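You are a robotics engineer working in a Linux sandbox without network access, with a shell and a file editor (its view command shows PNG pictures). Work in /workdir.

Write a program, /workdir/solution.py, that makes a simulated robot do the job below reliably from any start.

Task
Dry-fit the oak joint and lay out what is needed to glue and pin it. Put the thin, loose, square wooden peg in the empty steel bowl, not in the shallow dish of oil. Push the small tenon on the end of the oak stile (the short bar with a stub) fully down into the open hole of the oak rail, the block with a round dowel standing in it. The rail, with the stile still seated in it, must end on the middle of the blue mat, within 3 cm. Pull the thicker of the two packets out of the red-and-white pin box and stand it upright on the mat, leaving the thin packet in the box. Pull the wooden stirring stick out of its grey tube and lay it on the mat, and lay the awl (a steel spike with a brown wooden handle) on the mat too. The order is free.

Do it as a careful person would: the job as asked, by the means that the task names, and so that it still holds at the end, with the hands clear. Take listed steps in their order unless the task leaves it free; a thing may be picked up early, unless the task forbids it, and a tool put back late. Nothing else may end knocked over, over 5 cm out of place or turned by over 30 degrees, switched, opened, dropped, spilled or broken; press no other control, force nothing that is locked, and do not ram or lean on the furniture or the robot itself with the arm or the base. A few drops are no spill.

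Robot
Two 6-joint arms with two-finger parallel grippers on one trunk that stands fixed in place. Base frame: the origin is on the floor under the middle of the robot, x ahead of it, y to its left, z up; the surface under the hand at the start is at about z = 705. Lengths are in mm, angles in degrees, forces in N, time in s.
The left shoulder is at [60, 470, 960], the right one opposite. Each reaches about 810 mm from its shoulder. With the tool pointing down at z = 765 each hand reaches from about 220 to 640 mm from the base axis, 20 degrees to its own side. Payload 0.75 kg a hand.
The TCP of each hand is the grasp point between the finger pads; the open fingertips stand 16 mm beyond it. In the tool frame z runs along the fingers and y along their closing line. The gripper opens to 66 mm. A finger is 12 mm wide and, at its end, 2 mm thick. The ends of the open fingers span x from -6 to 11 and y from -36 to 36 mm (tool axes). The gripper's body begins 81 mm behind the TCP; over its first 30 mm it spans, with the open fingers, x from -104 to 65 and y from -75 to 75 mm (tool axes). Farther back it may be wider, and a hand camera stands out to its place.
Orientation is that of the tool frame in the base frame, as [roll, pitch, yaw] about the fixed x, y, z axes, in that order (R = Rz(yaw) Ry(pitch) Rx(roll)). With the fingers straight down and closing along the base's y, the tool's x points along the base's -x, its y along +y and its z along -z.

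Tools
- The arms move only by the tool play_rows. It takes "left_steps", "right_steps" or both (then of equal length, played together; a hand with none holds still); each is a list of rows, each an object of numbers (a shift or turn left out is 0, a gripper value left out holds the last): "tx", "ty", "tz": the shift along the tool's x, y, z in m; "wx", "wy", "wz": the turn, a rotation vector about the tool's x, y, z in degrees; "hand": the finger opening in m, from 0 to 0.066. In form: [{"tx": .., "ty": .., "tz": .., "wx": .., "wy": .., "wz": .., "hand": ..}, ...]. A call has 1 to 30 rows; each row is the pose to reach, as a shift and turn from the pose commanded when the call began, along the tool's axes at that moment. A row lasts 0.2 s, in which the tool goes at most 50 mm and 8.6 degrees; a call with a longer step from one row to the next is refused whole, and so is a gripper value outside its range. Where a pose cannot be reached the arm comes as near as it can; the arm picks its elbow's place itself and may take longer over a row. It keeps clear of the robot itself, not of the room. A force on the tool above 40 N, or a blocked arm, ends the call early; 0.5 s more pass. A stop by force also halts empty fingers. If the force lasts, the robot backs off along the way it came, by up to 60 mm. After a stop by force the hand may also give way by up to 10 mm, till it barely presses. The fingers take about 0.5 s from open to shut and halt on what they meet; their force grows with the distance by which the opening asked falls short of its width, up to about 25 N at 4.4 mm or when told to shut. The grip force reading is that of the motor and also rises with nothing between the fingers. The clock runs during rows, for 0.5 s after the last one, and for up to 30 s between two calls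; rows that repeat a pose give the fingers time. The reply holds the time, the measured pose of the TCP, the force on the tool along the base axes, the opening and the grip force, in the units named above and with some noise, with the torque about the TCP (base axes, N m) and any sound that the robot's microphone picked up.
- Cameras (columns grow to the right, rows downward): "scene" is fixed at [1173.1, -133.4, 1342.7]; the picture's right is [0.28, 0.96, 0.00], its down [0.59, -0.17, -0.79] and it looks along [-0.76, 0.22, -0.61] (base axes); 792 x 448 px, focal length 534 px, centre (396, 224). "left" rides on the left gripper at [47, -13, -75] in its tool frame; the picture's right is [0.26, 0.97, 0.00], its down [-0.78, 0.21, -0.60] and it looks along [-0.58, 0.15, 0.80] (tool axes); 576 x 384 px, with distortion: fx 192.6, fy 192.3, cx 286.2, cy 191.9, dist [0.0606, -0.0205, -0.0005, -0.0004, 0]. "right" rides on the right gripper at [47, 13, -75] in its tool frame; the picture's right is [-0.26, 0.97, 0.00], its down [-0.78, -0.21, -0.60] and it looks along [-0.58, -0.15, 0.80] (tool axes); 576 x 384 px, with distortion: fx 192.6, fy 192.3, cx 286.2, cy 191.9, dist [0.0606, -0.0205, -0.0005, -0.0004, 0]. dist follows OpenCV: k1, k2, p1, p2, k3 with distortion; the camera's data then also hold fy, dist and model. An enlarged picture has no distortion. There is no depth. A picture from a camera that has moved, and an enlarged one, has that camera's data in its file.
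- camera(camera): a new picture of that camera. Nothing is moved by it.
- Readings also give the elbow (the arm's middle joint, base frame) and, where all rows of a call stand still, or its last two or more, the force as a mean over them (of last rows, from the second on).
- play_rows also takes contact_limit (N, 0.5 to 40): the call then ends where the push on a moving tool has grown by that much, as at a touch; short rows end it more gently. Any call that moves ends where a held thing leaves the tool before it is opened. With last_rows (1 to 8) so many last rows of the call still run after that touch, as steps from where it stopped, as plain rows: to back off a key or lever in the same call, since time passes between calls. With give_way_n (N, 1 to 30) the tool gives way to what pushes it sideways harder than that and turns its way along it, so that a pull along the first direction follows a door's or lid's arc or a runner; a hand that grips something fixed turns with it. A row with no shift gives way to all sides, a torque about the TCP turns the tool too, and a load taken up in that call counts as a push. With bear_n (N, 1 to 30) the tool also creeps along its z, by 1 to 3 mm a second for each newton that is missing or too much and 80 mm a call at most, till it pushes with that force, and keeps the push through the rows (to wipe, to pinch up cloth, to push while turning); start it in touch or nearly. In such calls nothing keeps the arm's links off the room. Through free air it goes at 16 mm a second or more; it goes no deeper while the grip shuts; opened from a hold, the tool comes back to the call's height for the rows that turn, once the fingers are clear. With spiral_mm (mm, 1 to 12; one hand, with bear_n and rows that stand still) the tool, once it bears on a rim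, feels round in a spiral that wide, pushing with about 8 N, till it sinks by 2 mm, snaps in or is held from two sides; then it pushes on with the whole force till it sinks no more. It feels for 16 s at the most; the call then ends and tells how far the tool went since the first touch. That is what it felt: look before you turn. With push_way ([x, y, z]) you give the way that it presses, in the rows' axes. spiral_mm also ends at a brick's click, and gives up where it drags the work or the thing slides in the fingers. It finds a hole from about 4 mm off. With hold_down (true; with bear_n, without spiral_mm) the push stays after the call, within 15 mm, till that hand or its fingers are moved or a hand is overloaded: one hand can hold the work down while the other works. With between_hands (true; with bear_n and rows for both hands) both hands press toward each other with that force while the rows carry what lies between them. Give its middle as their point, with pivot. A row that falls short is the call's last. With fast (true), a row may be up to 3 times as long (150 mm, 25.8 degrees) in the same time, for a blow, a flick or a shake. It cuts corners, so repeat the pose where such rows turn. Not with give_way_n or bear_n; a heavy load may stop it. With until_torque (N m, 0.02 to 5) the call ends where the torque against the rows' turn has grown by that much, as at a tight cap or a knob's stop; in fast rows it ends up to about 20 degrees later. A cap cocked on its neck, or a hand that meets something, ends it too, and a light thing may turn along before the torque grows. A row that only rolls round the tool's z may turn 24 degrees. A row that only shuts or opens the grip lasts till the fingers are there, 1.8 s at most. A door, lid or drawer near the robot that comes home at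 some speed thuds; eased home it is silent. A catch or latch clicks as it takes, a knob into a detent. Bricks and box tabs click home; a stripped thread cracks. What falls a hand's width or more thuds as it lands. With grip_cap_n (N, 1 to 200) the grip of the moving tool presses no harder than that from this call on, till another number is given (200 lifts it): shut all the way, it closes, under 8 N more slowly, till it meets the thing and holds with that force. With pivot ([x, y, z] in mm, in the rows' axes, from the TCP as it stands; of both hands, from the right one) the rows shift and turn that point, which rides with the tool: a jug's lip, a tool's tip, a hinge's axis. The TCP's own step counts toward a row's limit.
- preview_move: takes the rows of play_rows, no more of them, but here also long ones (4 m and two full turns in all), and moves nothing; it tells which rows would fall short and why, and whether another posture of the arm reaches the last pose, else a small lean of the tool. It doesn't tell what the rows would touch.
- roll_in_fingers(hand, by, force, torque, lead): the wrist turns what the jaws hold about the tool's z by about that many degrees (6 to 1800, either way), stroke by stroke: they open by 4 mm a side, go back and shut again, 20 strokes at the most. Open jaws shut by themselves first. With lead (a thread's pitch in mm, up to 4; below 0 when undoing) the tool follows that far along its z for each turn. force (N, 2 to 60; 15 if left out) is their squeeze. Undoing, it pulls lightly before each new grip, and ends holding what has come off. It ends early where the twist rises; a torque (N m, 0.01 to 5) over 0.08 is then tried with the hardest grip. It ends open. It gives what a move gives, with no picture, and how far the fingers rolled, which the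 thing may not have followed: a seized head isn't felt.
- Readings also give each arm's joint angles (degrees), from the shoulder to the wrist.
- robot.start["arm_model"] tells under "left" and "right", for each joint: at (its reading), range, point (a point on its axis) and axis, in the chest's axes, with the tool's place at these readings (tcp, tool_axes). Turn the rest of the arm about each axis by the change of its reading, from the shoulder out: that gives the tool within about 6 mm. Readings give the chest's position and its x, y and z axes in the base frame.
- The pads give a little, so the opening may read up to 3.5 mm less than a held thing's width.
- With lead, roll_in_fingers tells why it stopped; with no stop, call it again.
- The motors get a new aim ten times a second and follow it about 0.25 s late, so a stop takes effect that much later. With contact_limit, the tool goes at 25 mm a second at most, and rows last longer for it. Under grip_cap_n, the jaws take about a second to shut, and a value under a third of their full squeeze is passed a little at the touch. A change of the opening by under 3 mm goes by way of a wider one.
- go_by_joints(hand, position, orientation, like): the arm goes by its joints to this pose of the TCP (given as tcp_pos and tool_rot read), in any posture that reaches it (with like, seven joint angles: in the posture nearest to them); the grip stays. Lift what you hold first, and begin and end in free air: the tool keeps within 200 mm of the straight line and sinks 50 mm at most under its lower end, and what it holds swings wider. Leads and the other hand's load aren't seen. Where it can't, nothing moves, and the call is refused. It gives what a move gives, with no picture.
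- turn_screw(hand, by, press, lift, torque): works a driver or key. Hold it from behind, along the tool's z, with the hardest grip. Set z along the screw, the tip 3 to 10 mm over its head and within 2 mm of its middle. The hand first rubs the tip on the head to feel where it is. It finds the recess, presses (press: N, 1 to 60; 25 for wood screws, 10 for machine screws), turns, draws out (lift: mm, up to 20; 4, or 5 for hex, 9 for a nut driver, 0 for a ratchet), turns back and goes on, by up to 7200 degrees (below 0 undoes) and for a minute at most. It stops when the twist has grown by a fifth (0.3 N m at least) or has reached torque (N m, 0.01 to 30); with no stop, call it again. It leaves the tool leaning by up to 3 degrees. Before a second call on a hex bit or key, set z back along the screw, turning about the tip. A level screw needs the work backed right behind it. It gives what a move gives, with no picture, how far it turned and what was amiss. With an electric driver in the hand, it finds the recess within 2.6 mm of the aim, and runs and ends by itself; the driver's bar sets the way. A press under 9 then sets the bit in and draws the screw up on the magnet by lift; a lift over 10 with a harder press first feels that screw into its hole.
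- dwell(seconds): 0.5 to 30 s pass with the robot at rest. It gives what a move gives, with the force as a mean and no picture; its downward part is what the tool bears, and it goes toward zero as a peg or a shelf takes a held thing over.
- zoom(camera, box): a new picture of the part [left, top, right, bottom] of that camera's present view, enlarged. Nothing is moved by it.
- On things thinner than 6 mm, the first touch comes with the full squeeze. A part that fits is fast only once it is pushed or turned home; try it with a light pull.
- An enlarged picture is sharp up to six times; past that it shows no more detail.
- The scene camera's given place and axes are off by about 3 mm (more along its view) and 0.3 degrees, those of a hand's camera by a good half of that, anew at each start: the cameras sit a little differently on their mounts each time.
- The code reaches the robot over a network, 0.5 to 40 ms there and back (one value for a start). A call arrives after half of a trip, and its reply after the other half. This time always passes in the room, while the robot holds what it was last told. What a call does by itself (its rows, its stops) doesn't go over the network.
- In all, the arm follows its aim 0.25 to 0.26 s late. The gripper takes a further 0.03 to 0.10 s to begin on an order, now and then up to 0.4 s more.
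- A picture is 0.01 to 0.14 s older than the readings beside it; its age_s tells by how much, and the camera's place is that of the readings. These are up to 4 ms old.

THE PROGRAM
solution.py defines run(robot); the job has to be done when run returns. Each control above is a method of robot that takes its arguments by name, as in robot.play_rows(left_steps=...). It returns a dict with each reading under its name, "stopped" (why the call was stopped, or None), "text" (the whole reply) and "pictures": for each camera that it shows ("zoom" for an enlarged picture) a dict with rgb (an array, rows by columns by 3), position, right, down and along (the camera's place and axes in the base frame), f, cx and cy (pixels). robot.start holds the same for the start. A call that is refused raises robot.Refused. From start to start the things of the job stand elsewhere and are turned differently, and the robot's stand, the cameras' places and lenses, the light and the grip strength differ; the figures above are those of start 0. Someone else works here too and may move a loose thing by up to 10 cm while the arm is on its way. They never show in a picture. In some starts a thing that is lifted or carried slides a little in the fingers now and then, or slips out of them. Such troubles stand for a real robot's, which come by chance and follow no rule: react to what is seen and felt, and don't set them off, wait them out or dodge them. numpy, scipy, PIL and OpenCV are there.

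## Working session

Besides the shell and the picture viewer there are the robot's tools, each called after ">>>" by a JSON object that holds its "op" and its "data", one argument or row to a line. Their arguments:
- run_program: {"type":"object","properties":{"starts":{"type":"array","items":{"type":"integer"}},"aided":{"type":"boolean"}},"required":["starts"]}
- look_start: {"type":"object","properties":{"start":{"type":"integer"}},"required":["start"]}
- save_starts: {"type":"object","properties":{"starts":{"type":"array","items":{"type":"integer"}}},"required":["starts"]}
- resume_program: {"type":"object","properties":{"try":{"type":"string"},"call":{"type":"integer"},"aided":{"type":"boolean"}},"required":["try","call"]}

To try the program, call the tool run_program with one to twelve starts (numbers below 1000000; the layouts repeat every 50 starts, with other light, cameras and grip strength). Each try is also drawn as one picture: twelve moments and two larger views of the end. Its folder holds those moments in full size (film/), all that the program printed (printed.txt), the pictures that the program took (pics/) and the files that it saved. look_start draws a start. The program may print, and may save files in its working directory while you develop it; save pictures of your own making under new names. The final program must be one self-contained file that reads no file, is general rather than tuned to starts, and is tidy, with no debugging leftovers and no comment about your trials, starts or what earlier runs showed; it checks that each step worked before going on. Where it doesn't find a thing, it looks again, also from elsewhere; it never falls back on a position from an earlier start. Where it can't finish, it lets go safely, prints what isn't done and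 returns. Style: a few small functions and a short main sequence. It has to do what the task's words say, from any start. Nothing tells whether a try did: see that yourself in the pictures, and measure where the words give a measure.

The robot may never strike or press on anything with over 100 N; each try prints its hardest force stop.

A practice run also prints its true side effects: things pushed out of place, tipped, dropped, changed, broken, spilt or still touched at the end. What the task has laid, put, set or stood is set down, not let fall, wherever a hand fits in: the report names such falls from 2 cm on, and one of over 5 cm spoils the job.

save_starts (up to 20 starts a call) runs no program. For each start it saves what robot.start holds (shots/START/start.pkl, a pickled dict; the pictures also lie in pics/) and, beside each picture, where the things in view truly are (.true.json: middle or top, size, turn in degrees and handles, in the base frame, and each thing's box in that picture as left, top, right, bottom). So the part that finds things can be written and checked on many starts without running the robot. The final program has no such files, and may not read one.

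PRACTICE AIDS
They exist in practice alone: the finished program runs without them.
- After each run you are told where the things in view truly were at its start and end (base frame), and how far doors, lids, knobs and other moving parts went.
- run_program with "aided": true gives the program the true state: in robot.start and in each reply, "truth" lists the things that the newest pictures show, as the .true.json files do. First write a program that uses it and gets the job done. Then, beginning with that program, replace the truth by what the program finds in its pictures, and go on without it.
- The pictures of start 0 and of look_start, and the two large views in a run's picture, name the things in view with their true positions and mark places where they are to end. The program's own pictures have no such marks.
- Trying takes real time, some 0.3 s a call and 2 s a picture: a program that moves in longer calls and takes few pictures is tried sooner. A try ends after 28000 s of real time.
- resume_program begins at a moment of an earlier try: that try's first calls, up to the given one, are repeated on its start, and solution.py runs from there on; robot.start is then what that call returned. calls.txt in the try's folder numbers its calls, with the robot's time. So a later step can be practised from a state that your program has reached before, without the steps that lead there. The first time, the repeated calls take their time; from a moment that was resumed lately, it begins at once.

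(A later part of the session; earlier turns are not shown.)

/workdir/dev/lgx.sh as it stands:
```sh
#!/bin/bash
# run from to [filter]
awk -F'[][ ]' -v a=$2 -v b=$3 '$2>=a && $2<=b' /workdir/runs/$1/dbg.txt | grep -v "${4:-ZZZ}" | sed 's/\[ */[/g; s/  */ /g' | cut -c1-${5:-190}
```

```bash
cd /workdir/dev; ./lgx.sh 021_start78 215 285; ls ../runs/021_start78 | head -30; cat ../runs/021_start78/printed.txt | head -40
```

```text
[215 416s] travel right miss [1.3 -1.9 3. ] [-0.2 -0.1 -0. ] at [594. -280.9 786.6] lead [-0.1 -0.2 0.5 0. -0.9 0.1] F [6.0, 2.7, 5.2] 
[217 416s] look 216 scene f2530 2.4s rail:0.83/0.80[9.2 -0.5 0.4] stile:0.66/0.86[9.3 -0.3 0.9] packe:0.73/0.22[9.2 -0.2 0.1] stick:0.82/0.45[8.6 -0.2 0.3]
[217 416s] look 217 right f182 2.4s mat:0.92/0.16[10.1 -0. 0.1] rail:0.93/0.24[9.2 -0.5 0.4] stile:0.57/0.27[9.3 -0.3 0.9] stick:0.83/0.27[8.6 -0.2 0.3]
[220 416s] look 218 right f193 3.6s rail:0.93/0.21[9.2 -0.2 0.4] stile:0.53/0.25[9.3 0. 1. ] stick:0.82/0.25[8.8 -0.2 -0.1]
[220 416s] look 219 scene f2166 3.6s mat:0.94/0.78[9.9 0.1 0.1] rail:0.83/0.86[9.2 -0.2 0.4] stile:0.65/0.84[9.3 0. 1. ] box:0.69/0.26[8.9 0.3 0.5] thin :0.80/0.18[9. 0.3 0.3] packe:0.88/1.0
[220 416s] look 220 right f214 3.6s mat:0.92/0.18[9.9 0.1 0.1] rail:0.94/0.23[9.2 -0.2 0.4] stile:0.59/0.28[9.3 0. 1. ] stick:0.85/0.27[8.8 -0.2 -0.1]
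[221 426s] slide right miss [-0.9 -0.3 0.6] [-0.2 0.1 -0.3] at [591.6 -279.6 743.1] lead [-0.2 -0.1 -0.1 0.5 -0.4 -0.7] F [7.1, 2.9, 4.7] 
[223 426s] look 222 scene f2577 2.3s mat:0.92/0.26[9.9 -0.1 0.1] rail:0.84/0.85[9.3 -0.5 0.4] stile:0.65/0.87[9.3 -0.3 1. ] packe:0.82/0.28[8.9 -0.3 0.1] stick:0.85/0.45[8.9 -1. 0.6]
[223 426s] look 223 right f182 2.3s rail:0.95/0.16[9.3 -0.5 0.4] stick:0.87/0.27[8.9 -1. 0.6]
[224 430s] slide right miss [-0.2 -0. 1.2] [0. -0. 0.2] at [592.3 -279.4 728.4] lead [-0.3 -0. -0.9 0.4 -0.5 -0.5] F [-17.4, -6.2, 8.6] 
[225 432s] fingers 32 -> 31.6
[226 433s] slide right miss [1.6 -1.6 2.2] [0.2 0.4 0.2] at [587.8 -282.6 784.9] lead [-0. -3. 0.1 -0.2 0.4 0.3] F [20.4, 8.0, -8.3] 
[227 435s] fingers 66 -> 65.9
[229 435s] look 228 scene f2593 2.3s mat:0.93/0.34[10. -0.4 0.1] rail:0.84/0.86[9.4 -0.6 0.4] stile:0.67/0.86[9.4 -0.3 1. ] packe:0.72/0.28[9. 0.6 0.1] stick:0.88/0.82[9.2 -0.5 -0. ]
[229 435s] look 229 right f316 2.3s mat:0.92/0.26[10. -0.4 0.1] stick:0.83/0.77[9.2 -0.5 -0. ]
[229 435s] GRIP awl left w 37 grace 0 [607. 263.2 731.5] lean 15 toward -5 x -107 q [21.9 54. 69.1 -5.1 43.2 97.8] site [-32.2 2.4 9. ] 2.8s
[231 447s] travel right miss [-0.4 -0.5 2.7] [0.1 0. -0.1] at [149.6 -250.5 1042.7] lead [0.1 -1.3 0.5 -0.1 -0.2 -0.1] F [5.3, 11.6, 4.6] 
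[234 456s] travel left miss [0.1 1.3 0.8] [-0.2 -0.1 0.2] at [592.7 265.8 785.4] lead [0. -0.1 -0.2 -0.3 0. 0.2] F [3.5, -2.2, 4.7] 
[237 456s] look 235 left f193 3.0s awl:0.69/1.00[8.4 1.1 -0.7]
[237 456s] look 236 scene f3676 3.0s awl:0.53/0.94[8.4 1.1 -0.7]
[237 456s] look 237 left f323 3.0s awl:0.71/1.00[8.4 1.1 -0.7]
[238 461s] slide left miss [-0.6 0.2 -0.3] [0.1 0. -0. ] at [599. 264. 758.3] lead [-0. -0.1 -1. -0.3 -0.3 0.3] F [-17.2, 6.4, 5.0] 
[240 461s] look 239 scene f3676 2.1s awl:0.51/0.86[8.5 1.1 -0.7]
[240 461s] look 240 left f281 2.1s awl:0.70/1.00[8.5 1.1 -0.7]
[240 461s] settle left miss [-0.5 0.2 -0.3] [0. -0. -0.] at [599.1 264. 758.3] lead [0. -0.1 -0.9 -0.3 -0.3 0.3] F [-17.2, 6.4, 5.0] 
[241 465s] slide left miss [1.7 0.9 0.3] [-0.1 0.3 -0. ] at [608.8 264.1 731.8] lead [-0.1 -0.4 -0.6 0.1 -0.4 0. ] F [-17.3, 7.0, 7.2] 
[242 466s] settle left miss [1. 0.3 -0. ] [0.1 0.1 0. ] at [608. 263.4 731.5] lead [0.1 -1.9 0.6 0.2 -0.7 -0.2] F [10.6, -3.8, -1.3] 
[243 468s] fingers 0 -> 34.5
[244 469s] slide left miss [-0.7 -0.5 -0.8] [0. -0.2 0.2] at [606.5 263. 780. ] lead [0. -3.2 -0.1 -0. 0.4 -0.1] F [21.9, -8.4, -8.9] 
[246 469s] look 245 scene f3693 2.4s awl:0.54/0.77[8.8 0.7 -0.4]
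[246 469s] look 246 left f226 2.4s awl:0.62/0.96[8.8 0.7 -0.4]
[246 469s] track awl 0.61/1.74 [618.8 291.7 769.6] [8.8 0.7 -0.4] inhand [-31.5 2.2 8. -0.7 171. -22.6] 0.3s
[246 469s] PLACE awl False 1 [350. -60. 720.1] 0 hand [319.1 -57.8 730.2] lean 15 toward -76 x -179 0.9s
[248 478s] PRINT the left arm was stopped: stopped in row 14 (left hand): the held thing left the tool; the commanded pose is now the measured one
[250 484s] travel left miss [1. 2.1 0. ] [-0.1 -0. 0.2] at [151. 252.1 1040. ] lead [0.6 -1. -0. 0.1 0.1 0.2] F [5.8, -12.9, 3.6] 
[255 485s] look 252 scene f1630 4.1s mat:0.93/0.22[9.9 -0. 0.1] rail:0.80/0.23[9.4 -0.7 0.4] stile:0.67/0.86[9.4 -0.6 1. ] bowl:0.86/1.00[9.4 -0.1 -0.6] box:0.80/0.25 packe:0.90/0.70[8.8 0.4
[255 485s] look 253 scene f1558 4.1s mat:0.81/0.17[9.9 -0. 0.1] bowl:0.86/1.00[9.4 -0.1 -0.6] box:0.75/0.42 thin :0.91/0.50 packe:0.88/1.00[8.8 0.4 0.1] tube:0.86/1.00[8.7 0.3 -0.1] peg:0.71
[255 485s] look 254 scene f1338 4.1s mat:0.94/0.88[9.9 -0. 0.1] rail:0.80/0.85[9.4 -0.7 0.4] stile:0.67/0.84[9.4 -0.6 1. ] bowl:0.84/0.61[9.4 -0.1 -0.6] box:0.74/0.93 thin :0.89/0.71 packe:0
[255 485s] look 255 scene f1514 4.1s mat:0.89/0.45[9.9 -0. 0.1] rail:0.78/0.42[9.4 -0.7 0.4] stile:0.67/0.51[9.4 -0.6 1. ] box:0.72/0.95 thin :0.89/0.71 packe:0.87/1.00[8.8 0.4 0.1] tube:0.8
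[255 485s] best awl 0.34 [798.3 77.7 720.1] 88 2.3s [217.3 -44.3 -32.9]
[256 497s] travel right miss [1.3 2.8 0.2] [0.2 0.4 0.4] at [291.3 -147.2 1020.2] lead [-0.4 -0.4 -0.4 0.1 -0.1 0.3] F [-9.2, -14.3, -7.8] 
[258 497s] look 257 right f193 1.5s mat:0.92/0.58[9.8 -0. 0.1] rail:0.47/0.49[9.4 -0.7 0.4] stile:0.56/0.69[9.5 -0.4 1. ] bowl:0.90/1.00[9.1 -0.1 -0.6] packe:0.79/0.43[8.9 0.5 0.1] tube:0.91
[258 497s] look 258 right f395 1.5s mat:0.88/0.40[9.8 -0. 0.1] rail:0.75/0.18[9.4 -0.7 0.4] bowl:0.92/0.55[9.1 -0.1 -0.6]
[258 497s] best awl 0.38 [813.6 0.5 720.1] -67 3.4s [232.6 -121.5 -32.9]
[259 508s] travel right miss [-0.6 -0. 0.5] [0.2 0.3 -0.1] at [149.4 -250. 1040.5] lead [0.2 -1.2 0.2 -0. 0.1 -0.3] F [6.0, 13.1, 5.8] 
[261 512s] travel left miss [-1.3 -0.7 0.1] [0. 0. -0.1] at [378.7 169.3 1030.1] lead [-0.4 -0. -1. -0.1 0.2 -0. ] F [-13.3, 12.2, -7.4] 
[263 512s] look 262 left f193 1.7s mat:0.89/0.39[9.9 -0. 0.1] bowl:0.90/0.62[8.8 0. -0.7] box:0.69/0.67[8.8 0.4 0.6] thin :0.56/0.70[9. 0.3 0.3] tube:0.70/1.00[8.7 0.3 -0.1]
[263 512s] look 263 left f395 1.7s bowl:0.95/0.62[8.8 0. -0.7] box:0.77/0.42[8.8 0.4 0.6] thin :0.39/0.35[9. 0.3 0.3] tube:0.69/1.00[8.7 0.3 -0.1] peg:0.72/0.94[9.8 0.5 0.2]
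[263 512s] best awl 0.33 [269. 45. 720.1] 180 4.5s [-312. -77. -32.9]
[264 523s] travel left miss [-0.7 -0. -2.9] [-0.1 0.1 -0. ] at [539.3 290. 997.1] lead [-0.2 -0. -1.9 0.1 1. -0.1] F [-21.9, 7.7, -5.2] 
[266 523s] ALIGN left [2.6 1.2 -1.2 -0. -0.1 0.3] 0.60->0.66 0.7s
[266 523s] look 265 left f193 2.1s box:0.64/0.63[8.7 0.4 0.6] thin :0.56/0.64[9. 0.4 0.3] packe:0.85/0.39[9. 0.5 0.1]
[266 523s] look 266 left f395 2.1s box:0.70/0.39[8.7 0.4 0.6] thin :0.20/0.20[9. 0.4 0.3]
[266 523s] best awl 0.33 [269. 45. 720.1] 180 5.4s [-312. -77. -32.9]
[267 537s] travel left miss [-2.8 -1.3 -1.7] [-0.1 -0.1 -0.1] at [147.2 248.7 1038.3] lead [-0.6 -1.5 -0. 0.1 -0.1 -0.7] F [3.9, -11.7, 4.7] 
[269 542s] travel right miss [-0.1 0.1 0.3] [-0. 0.2 -0.1] at [479.9 -219.9 960.3] lead [-0.2 -0.1 -0.9 -0. -0.2 -0. ] F [-12.1, -6.5, -1.1] 
[271 542s] look 270 right f193 1.6s mat:0.91/0.69[9.6 -0.2 0.2] rail:0.52/0.67[9.4 -0.4 0.5] stile:0.54/0.56[9.4 -0.1 1. ] box:0.65/0.30[8.8 0.4 0.6] packe:0.74/0.52[9.1 0.6 0.1]
[271 542s] look 271 right f395 1.6s mat:0.95/0.62[9.6 -0.2 0.2] rail:0.78/0.77[9.4 -0.4 0.5] stile:0.58/0.64[9.4 -0.1 1. ] packe:0.83/0.27[9.1 0.6 0.1] stick:0.78/0.95[9.3 -0.5 -0. ]
[271 542s] best awl 0.33 [269. 45. 720.1] 180 6.3s [-312. -77. -32.9]
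[272 555s] travel right miss [1.2 0.3 0.2] [0.2 0.3 -0.2] at [301.2 -59.7 930.2] lead [0.3 -2.7 0.2 -0.1 -0.2 0.1] F [12.5, 19.8, 2.3] 
[274 555s] look 273 right f193 1.5s mat:0.90/0.46[9.7 -0.2 0.2] rail:0.65/0.35[9.4 -0.4 0.5] stile:0.47/0.34[9.5 -0. 1. ] bowl:0.86/0.74[8.7 -0. -0.7] packe:0.68/0.74[9.2 0.7 0.1]
[274 555s] look 274 right f395 1.5s mat:0.79/0.19[9.7 -0.2 0.2] bowl:0.87/0.48[8.7 -0. -0.7] peg:0.59/1.00[9.8 0.4 0.2]
[274 555s] best awl 0.41 [268.6 45.6 720.1] -179 7.4s [-312.4 -76.4 -32.9]
[275 570s] travel right miss [0.8 0. -1.6] [-0.2 -0. -0.2] at [150.8 -250. 1038.4] lead [0.3 -1.5 0.1 0. 0.3 -0.4] F [5.8, 12.0, 4.5] 
[277 574s] travel left miss [1.2 -0.7 -0.2] [0.1 0.1 -0.3] at [441.2 119.3 959.8] lead [-0.2 -0.7 -0.3 0. -0.1 0.4] F [-17.2, 14.8, -4.8] 
[279 574s] look 278 left f193 1.5s mat:0.92/0.38[9.7 -0.2 0.2] rail:0.55/0.28[9.5 -0.4 0.5] bowl:0.88/0.31[8.6 0.1 -0.7] box:0.68/0.81[8.7 0.5 0.6] thin :0.56/0.97[9. 0.4 0.3] packe:0.88/0.2
[279 574s] look 279 left f395 1.5s mat:0.84/0.16[9.7 -0.2 0.2] bowl:0.90/0.28[8.6 0.1 -0.7] box:0.74/0.63[8.7 0.5 0.6] thin :0.53/0.54[9. 0.4 0.3] packe:0.91/0.24[9.2 0.6 0.1] tube:0.80/1.00
[279 574s] best awl 0.41 [268.6 45.6 720.1] -179 8.2s [-312.4 -76.4 -32.9]
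[279 574s] PRINT the awl isn't to be seen
[280 590s] travel left miss [2.8 -1.4 -0.7] [-0.2 -0. 0.2] at [152.8 248.6 1039.3] lead [0.8 -1.8 0.4 -0. -0.1 0.3] F [6.2, -11.2, 5.0] 
[285 591s] look 282 scene f1630 3.8s mat:0.93/0.22[9.8 0.1 0.2] rail:0.80/0.23[9.4 -0.7 0.5] stile:0.68/0.86[9.5 -0.5 1. ] bowl:0.86/1.00[9. -0. -0.8] box:0.86/0.25 packe:0.90/0.70[8.9 0.4 0
[285 591s] look 283 scene f1558 3.8s mat:0.81/0.17[9.8 0.1 0.2] bowl:0.86/1.00[9. -0. -0.8] box:0.73/0.42 thin :0.90/0.49 packe:0.87/1.00[8.9 0.4 0.1] tube:0.84/1.00[8.7 0.3 -0.1] peg:0.70/1
[285 591s] look 284 scene f1338 3.8s mat:0.94/0.88[9.8 0.1 0.2] rail:0.80/0.85[9.4 -0.7 0.5] stile:0.66/0.86[9.5 -0.5 1. ] bowl:0.80/0.61[9. -0. -0.8] box:0.73/0.94 thin :0.90/0.71 packe:0.8
[285 591s] look 285 scene f1514 3.8s mat:0.89/0.45[9.8 0.1 0.2] rail:0.78/0.42[9.4 -0.7 0.5] stile:0.65/0.51[9.5 -0.5 1. ] box:0.73/0.95 thin :0.87/0.71 packe:0.86/1.00[8.9 0.4 0.1] tube:0.8
[285 591s] best awl 0.35 [798.9 79. 720.1] 88 2.1s [217.9 -43. -32.9]
calls.txt
dbg.txt
film
film.png
log.pkl
o007_scene.jpg
o008_scene.jpg
o009_scene.jpg
o010_scene.jpg
o012_right.jpg
o013_right.jpg
o017_left.jpg
o018_left.jpg
o022_right.jpg
o023_scene.jpg
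o024_right.jpg
o026_scene.jpg
o027_right.jpg
o035_scene.jpg
o036_right.jpg
o038_scene.jpg
o039_right.jpg
o040_right.jpg
o041_scene.jpg
o042_right.jpg
o044_scene.jpg
o045_right.jpg
o050_scene.jpg
o051_right.jpg
o053_right.jpg
Not done: awl
calls 677 sim 1931.6 cpu 1164
```

```bash
cd /workdir/dev; sed -n 240,252p ../runs/021_start78/calls.txt | cut -c1-600; cat tools.py | head -120; cat hooks.py | head -150
```

```text
240 460.7 s zoom
241 465.3 s play_rows
242 466.2 s play_rows
243 467.5 s play_rows
244 469.1 s play_rows
245 469.1 s zoom
246 469.2 s zoom
247 477.8 s play_rows
248 478.5 s go_by_joints
249 483.4 s play_rows
250 484.1 s play_rows
251 484.9 s go_by_joints
252 484.9 s zoom
import json,pickle,cv2,numpy as np,glob,time
src=''.join(open(f).read() for f in sorted(glob.glob('/workdir/src/s[0-9]_*.py')))
open('/workdir/dev/S.py','w').write(src)
from S import *
np.set_printoptions(precision=1,suppress=True,linewidth=170)
exec(open('/workdir/dev/common.py').read())
def sheet(ims,cols,name='z.png'):
    h=max(i.shape[0] for i in ims);w=max(i.shape[1] for i in ims)
    S=np.zeros((h*((len(ims)+cols-1)//cols),w*cols,3),np.uint8)
    for k,i in enumerate(ims): S[k//cols*h:k//cols*h+i.shape[0],k%cols*w:k%cols*w+i.shape[1]]=i
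    cv2.imwrite('/workdir/pics/'+name,S[...,::-1])
def start_truth(s):
    return truth_poses([t for c in('scene','left','right') for t in json.load(open(f'/workdir/shots/{s}/pics/000_{c}.true.json'))['things']])
class Fake:
    def __init__(s,n): s.start=pickle.load(open(f'/workdir/shots/{n}/start.pkl','rb'))
    def camera(s,camera): return {'pictures':{camera:s.start['pictures'][camera]}}
def plot(pts,title='',size=(440,300)):
    """pts: (x,y,colour)"""
    im=np.full((size[1],size[0],3),255,np.uint8); P=np.array([p[:2] for p in pts]); lo,hi=P.min(0),P.max(0); lo,hi=lo-.05*(hi-lo),hi+.05*(hi-lo)
    f=lambda x,y:(int(35+(x-lo[0])/(hi[0]-lo[0])*(size[0]-40)),int(size[1]-18-(y-lo[1])/(hi[1]-lo[1])*(size[1]-25)))
    for a in(0,1):
        st=10**np.floor(np.log10((hi-lo)[a]/3)); st*=1 if (hi-lo)[a]/st<8 else 2 if (hi-lo)[a]/st<16 else 5
        for v in np.arange(np.ceil(lo[a]/st),hi[a]/st)*st:
            p,q=(f(v,lo[1]),f(v,hi[1])) if a==0 else (f(lo[0],v),f(hi[0],v)); cv2.line(im,p,q,(215,215,215)); cv2.putText(im,f'{v:.4g}',(p[0]-10,p[1]+13) if a==0 else (1,p[1]+4),0,.36,(0,0,0))
    for x,y,c in pts: cv2.circle(im,f(x,y),2,c,-1)
    cv2.putText(im,title,(45,14),0,.5,(0,120,0)); return im
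def load_pic(run,n):
    f=glob.glob(f'/workdir/runs/{run}/pics/{n:03d}_*.png')[0]; d=json.load(open(f[:-4]+'.json')); d['rgb']=cv2.imread(f)[...,::-1].copy(); return d
class Replay:
    """feeds a recorded run to a World"""
    def __init__(s,run):
        d=f'/workdir/runs/{run}/'; s.log=pickle.load(open(d+'log.pkl','rb')); s.start=pickle.load(open(d+'start.pkl','rb')); s.truth=truth_poses(s.start.get('truth',[])); s.fresh={}
    def camera(s,**k): return s.now
    zoom=camera
    def looks(s,w):
        for n,k,kw,r in s.log:
            s.n=n
            if 'left_tcp_pos' in r:
                w.read(r)
            if r.get('pictures') and k in('camera','zoom'):
                s.now={'pictures':{c:dict(p,rgb=cv2.imdecode(p['rgb'],1)) for c,p in r['pictures'].items()}}; s.fresh=truth_poses(r.get('truth',[])); s.truth.update(s.fresh)
                yield kw['camera']
def rgb_of(v): return (np.clip(cv2.cvtColor(v.lab/np.float32([1,1.5,1.5]),cv2.COLOR_Lab2RGB),0,1)*255).astype(np.uint8)
def crop(v,T,name,size=300,r=85,bodies=()):
    c,d=v.project(T[:3,3]); k=size/2/(r*v.focal[0]/d); M=np.array([[k,0,size/2-k*c[0]],[0,k,size/2-k*c[1]]]); im=cv2.warpAffine(rgb_of(v),M,(size,size),flags=cv2.INTER_CUBIC)
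    if name:
        sh=SHAPES[name]; P=apply(T,sh.edge[sh.outline(apply(inv(T),v.pose[None,:3,3]))[0]]); P=P[v.first_hit([(sh,T),*bodies],P-v.pose[:3,3])>.995]
        for u in v.project(P)[0]: cv2.circle(im,tuple(np.round(M@np.r_[u,1]).astype(int)),0,(0,255,0),-1)
    return im
G1=[f'007_start{s}' for s in (1,2,3,6,7,9,13,18,19,32)]

def snap(run,pat):
    w=World.__new__(World); f=sorted(glob.glob(f'/workdir/runs/{run}/w{pat}*.pkl'))[-1]; w.__dict__.update(pickle.load(open(f,'rb'))); return w
def lean(T): return f'lean {np.degrees(np.arccos(-T[2,2])):.0f}>{np.degrees(np.arctan2(T[1,2],T[0,2])):.0f}'
class Tape:
    """plays back recorded replies in order"""
    Refused=KeyError
    def __init__(s,run):
        R=Replay(run); s.log,s.start,s.truth,s.n=R.log,R.start,dict(R.truth),0
    def __getattr__(s,k):
        def f(**kw):
            pic=k in('camera','zoom')
            if not pic and s.log[s.n][1] in('camera','zoom'): return s.last
            while pic and s.log[s.n][1] not in('camera','zoom'): s.n+=1
            r=dict(s.log[s.n][3]); s.n+=1
            if r.get('pictures'): r['pictures']={c:dict(p,rgb=cv2.imdecode(p['rgb'],1)) for c,p in r['pictures'].items()}
            if not pic: s.last=r
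            s.truth.update(truth_poses(r.get('truth') or []))
            return r
        return f
def surveyed(run):
    import S
    T=Tape(run); W=Worker(T); V=[]; old=W.world.look
    def look(*a): v=old(*a); V.extend(v); return v
    W.world.look=look; W.survey(2); return T,W.world,V


# ================= dev hooks
import time as _time, pickle as _pickle, traceback as _tb
np.set_printoptions(precision=1,suppress=True,linewidth=200)
#COMMON
class _Rec:
    def __init__(s,r): s.r=r; s.start=r.start; s.Refused=r.Refused; s.n=0; s.log=[]; s.truth={}; s.t=0; s.last=r.start; s.fresh={}; s.seen={}
    def __getattr__(s,k):
        def f(**kw):
            r=getattr(s.r,k)(**kw); s.n+=1
            if 'left_tcp_pos' in r: s.t=r.get('time',s.t); s.last=r
            s.fresh=truth_poses(r['truth']) if r.get('truth') else {}
            s.truth.update(s.fresh); s.seen[s.n]=s.fresh
            s.log.append((s.n,k,kw if k!='play_rows' else {a:(b[-1] if isinstance(b,list) else b) for a,b in kw.items()},{a:b if a!='pictures' else {c:dict(p,rgb=cv2.imencode('.png',p['rgb'])[1]) for c,p in b.items()} for a,b in r.items()}))
            return r
        return f
def _wrap(cls,name,after):
    old=getattr(cls,name) if cls else globals()[name]
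    def new(*a,**k):
        t=_time.process_time(); r=old(*a,**k); after(r,_time.process_time()-t,*a,**k); return r
    setattr(cls,name,new) if cls else globals().__setitem__(name,new)
_F=[]
def _p(*a):
    if not _F: _F.append(open('dbg.txt','w'))
    _print(f'[{_R.n} {_R.t:.0f}s]',*a,file=_F[0],flush=True)
_print=print
def print(*a):
    _p('PRINT',*a)
    if str(a[0]).startswith(('Not','calls','Trace')): _print(*a)
def _err(w,n):
    T=_R.fresh.get(n)
    if T is None or n not in w.things: return ''
    return str((w.pose(n)-T)[:3,3])
def _look(vs,t,w,*shots):
  for k,v in enumerate(vs):
    cam=v.camera; _R.fresh=_R.seen[_R.n-len(vs)+1+k]; _p('look',_R.n-len(vs)+1+k,cam,f'f{v.focal[0]:.0f} {t:.1f}s',' '.join(f'{n[:5]}:{a:.2f}/{b:.2f}{_err(w,n)}' for n,(a,b) in v.support.items() if b>.15))
    cv2.imwrite(f'o{_R.n-len(vs)+1+k:03d}_{cam}.jpg',draw(v,w,False)[...,::-1],[1,88])
  _R.fresh={a:b for k in range(len(vs)) for a,b in _R.seen[_R.n-len(vs)+1+k].items()}
_wrap(World,'look',_look)
_wrap(None,'best_pose',lambda r,t,n,*a:_p('  best',n,f'{r[0]:.2f}',r[1][:3,3],f'{heading(r[1]):.0f} {t:.1f}s',(r[1]-_R.truth[n])[:3,3] if n in _R.truth else ''))
_wrap(World,'track',lambda r,t,w,n,vs:_p('  track',n,'%.2f/%.2f'%w.check(n,vs),w.pose(n)[:3,3],_err(w,n),'inhand '+str(between(np.eye(4),inv(w.pose(n))@w.pose(w.holder(n)))) if w.holder(n) else '',f'{t:.1f}s'))
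def _lean(T): return f'{T[:3,3]} lean {np.degrees(np.arccos(-T[2,2])):.0f} toward {np.degrees(np.arctan2(T[1,2],T[0,2])):.0f} x {heading(T):.0f}'
_wrap(None,'choose_grip',lambda r,t,w,n,k:_p('GRIP',n,r[0],'w',r[2],'grace',r[3],_lean(w.pose(n)@r[1]),'q',w.readings_for(r[0],w.pose(n)@r[1]),'site',r[1][:3,3],f'{t:.1f}s'))
_wrap(None,'choose_place',lambda r,t,w,s,n,g,k:_p('PLACE',n,r[1],r[2],r[0][:3,3],f'{heading(r[0]):.0f}','hand',_lean(r[0]@inv(w.pose(n))@w.pose(s)),f'{t:.1f}s'))
def _mv(tag):
    def f(r,t,a,pose,*x,**k): _p('   ',tag,a.side,'miss',(a.pose-pose)[:3,3],between(a.pose,pose)[3:],'at',a.pose[:3,3],'lead',a.aim-a.joints,'F',_R.last[a.side+'_contact_force'],f'{t:.1f}s' if t>.5 else '')
    return f
for _n in('travel','slide','settle'): _wrap(Arm,_n,_mv(_n))
_wrap(Arm,'fingers',lambda r,t,a,g:_p('    fingers',g,'->',r))
def _ng(r,t,a,d,n=1):
    w=a.world; tip=(w.pose('stile')@shift(TENON_TIP))[:3,3]; way=(w.pose('rail')@MORTISE)[:3,3]-tip; s=a.slopes(tip)
    _p('      nudge',np.round(d,2).tolist(),'way',way,'cross',(way-s[:,1]*way[2]/s[2,1])[:2],'lead',(a.aim-a.joints)[:3].round(2).tolist(),'F',_R.last[a.side+'_contact_force'])
_wrap(Arm,'nudge',_ng)
_wrap(Worker,'peck',lambda r,t,*a:_p('PECK',r))
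def _snap(w,tag):
    d={k:v for k,v in w.__dict__.items() if k not in('robot','first','latest')}; _pickle.dump(d,open(f'w{_R.n:03d}_{tag}.pkl','wb'))
_cg,_cp=choose_grip,choose_place
def choose_grip(w,n,k): _snap(w,'g'+n); return _cg(w,n,k)
def choose_place(w,s,n,g,k): _snap(w,'p'+n); return _cp(w,s,n,g,k)
_run=run
def run(robot):
    global _R
    _R=_Rec(robot); t=_time.process_time()
    try: _run(_R)
    except Exception: print(_tb.format_exc())
    _pickle.dump(_R.log,open('log.pkl','wb')); _pickle.dump(robot.start,open('start.pkl','wb'))
    print('calls',_R.n,'sim',_R.t,'cpu',round(_time.process_time()-t))
_al=World.align
def _align(w,v,d,e):
    c=w.covariance.trace(); p=v.pose.copy(); t=_time.process_time(); r=_al(w,v,d,e); t=_time.process_time()-t
    _p('  ALIGN',v.camera,between(p,v.pose),'wide' if d.any() else '','DOUBTED' if w.covariance.trace()>c+1 else '',f'{e:.2f}->{r:.2f} {t:.1f}s'); return r
World.align=_align
```

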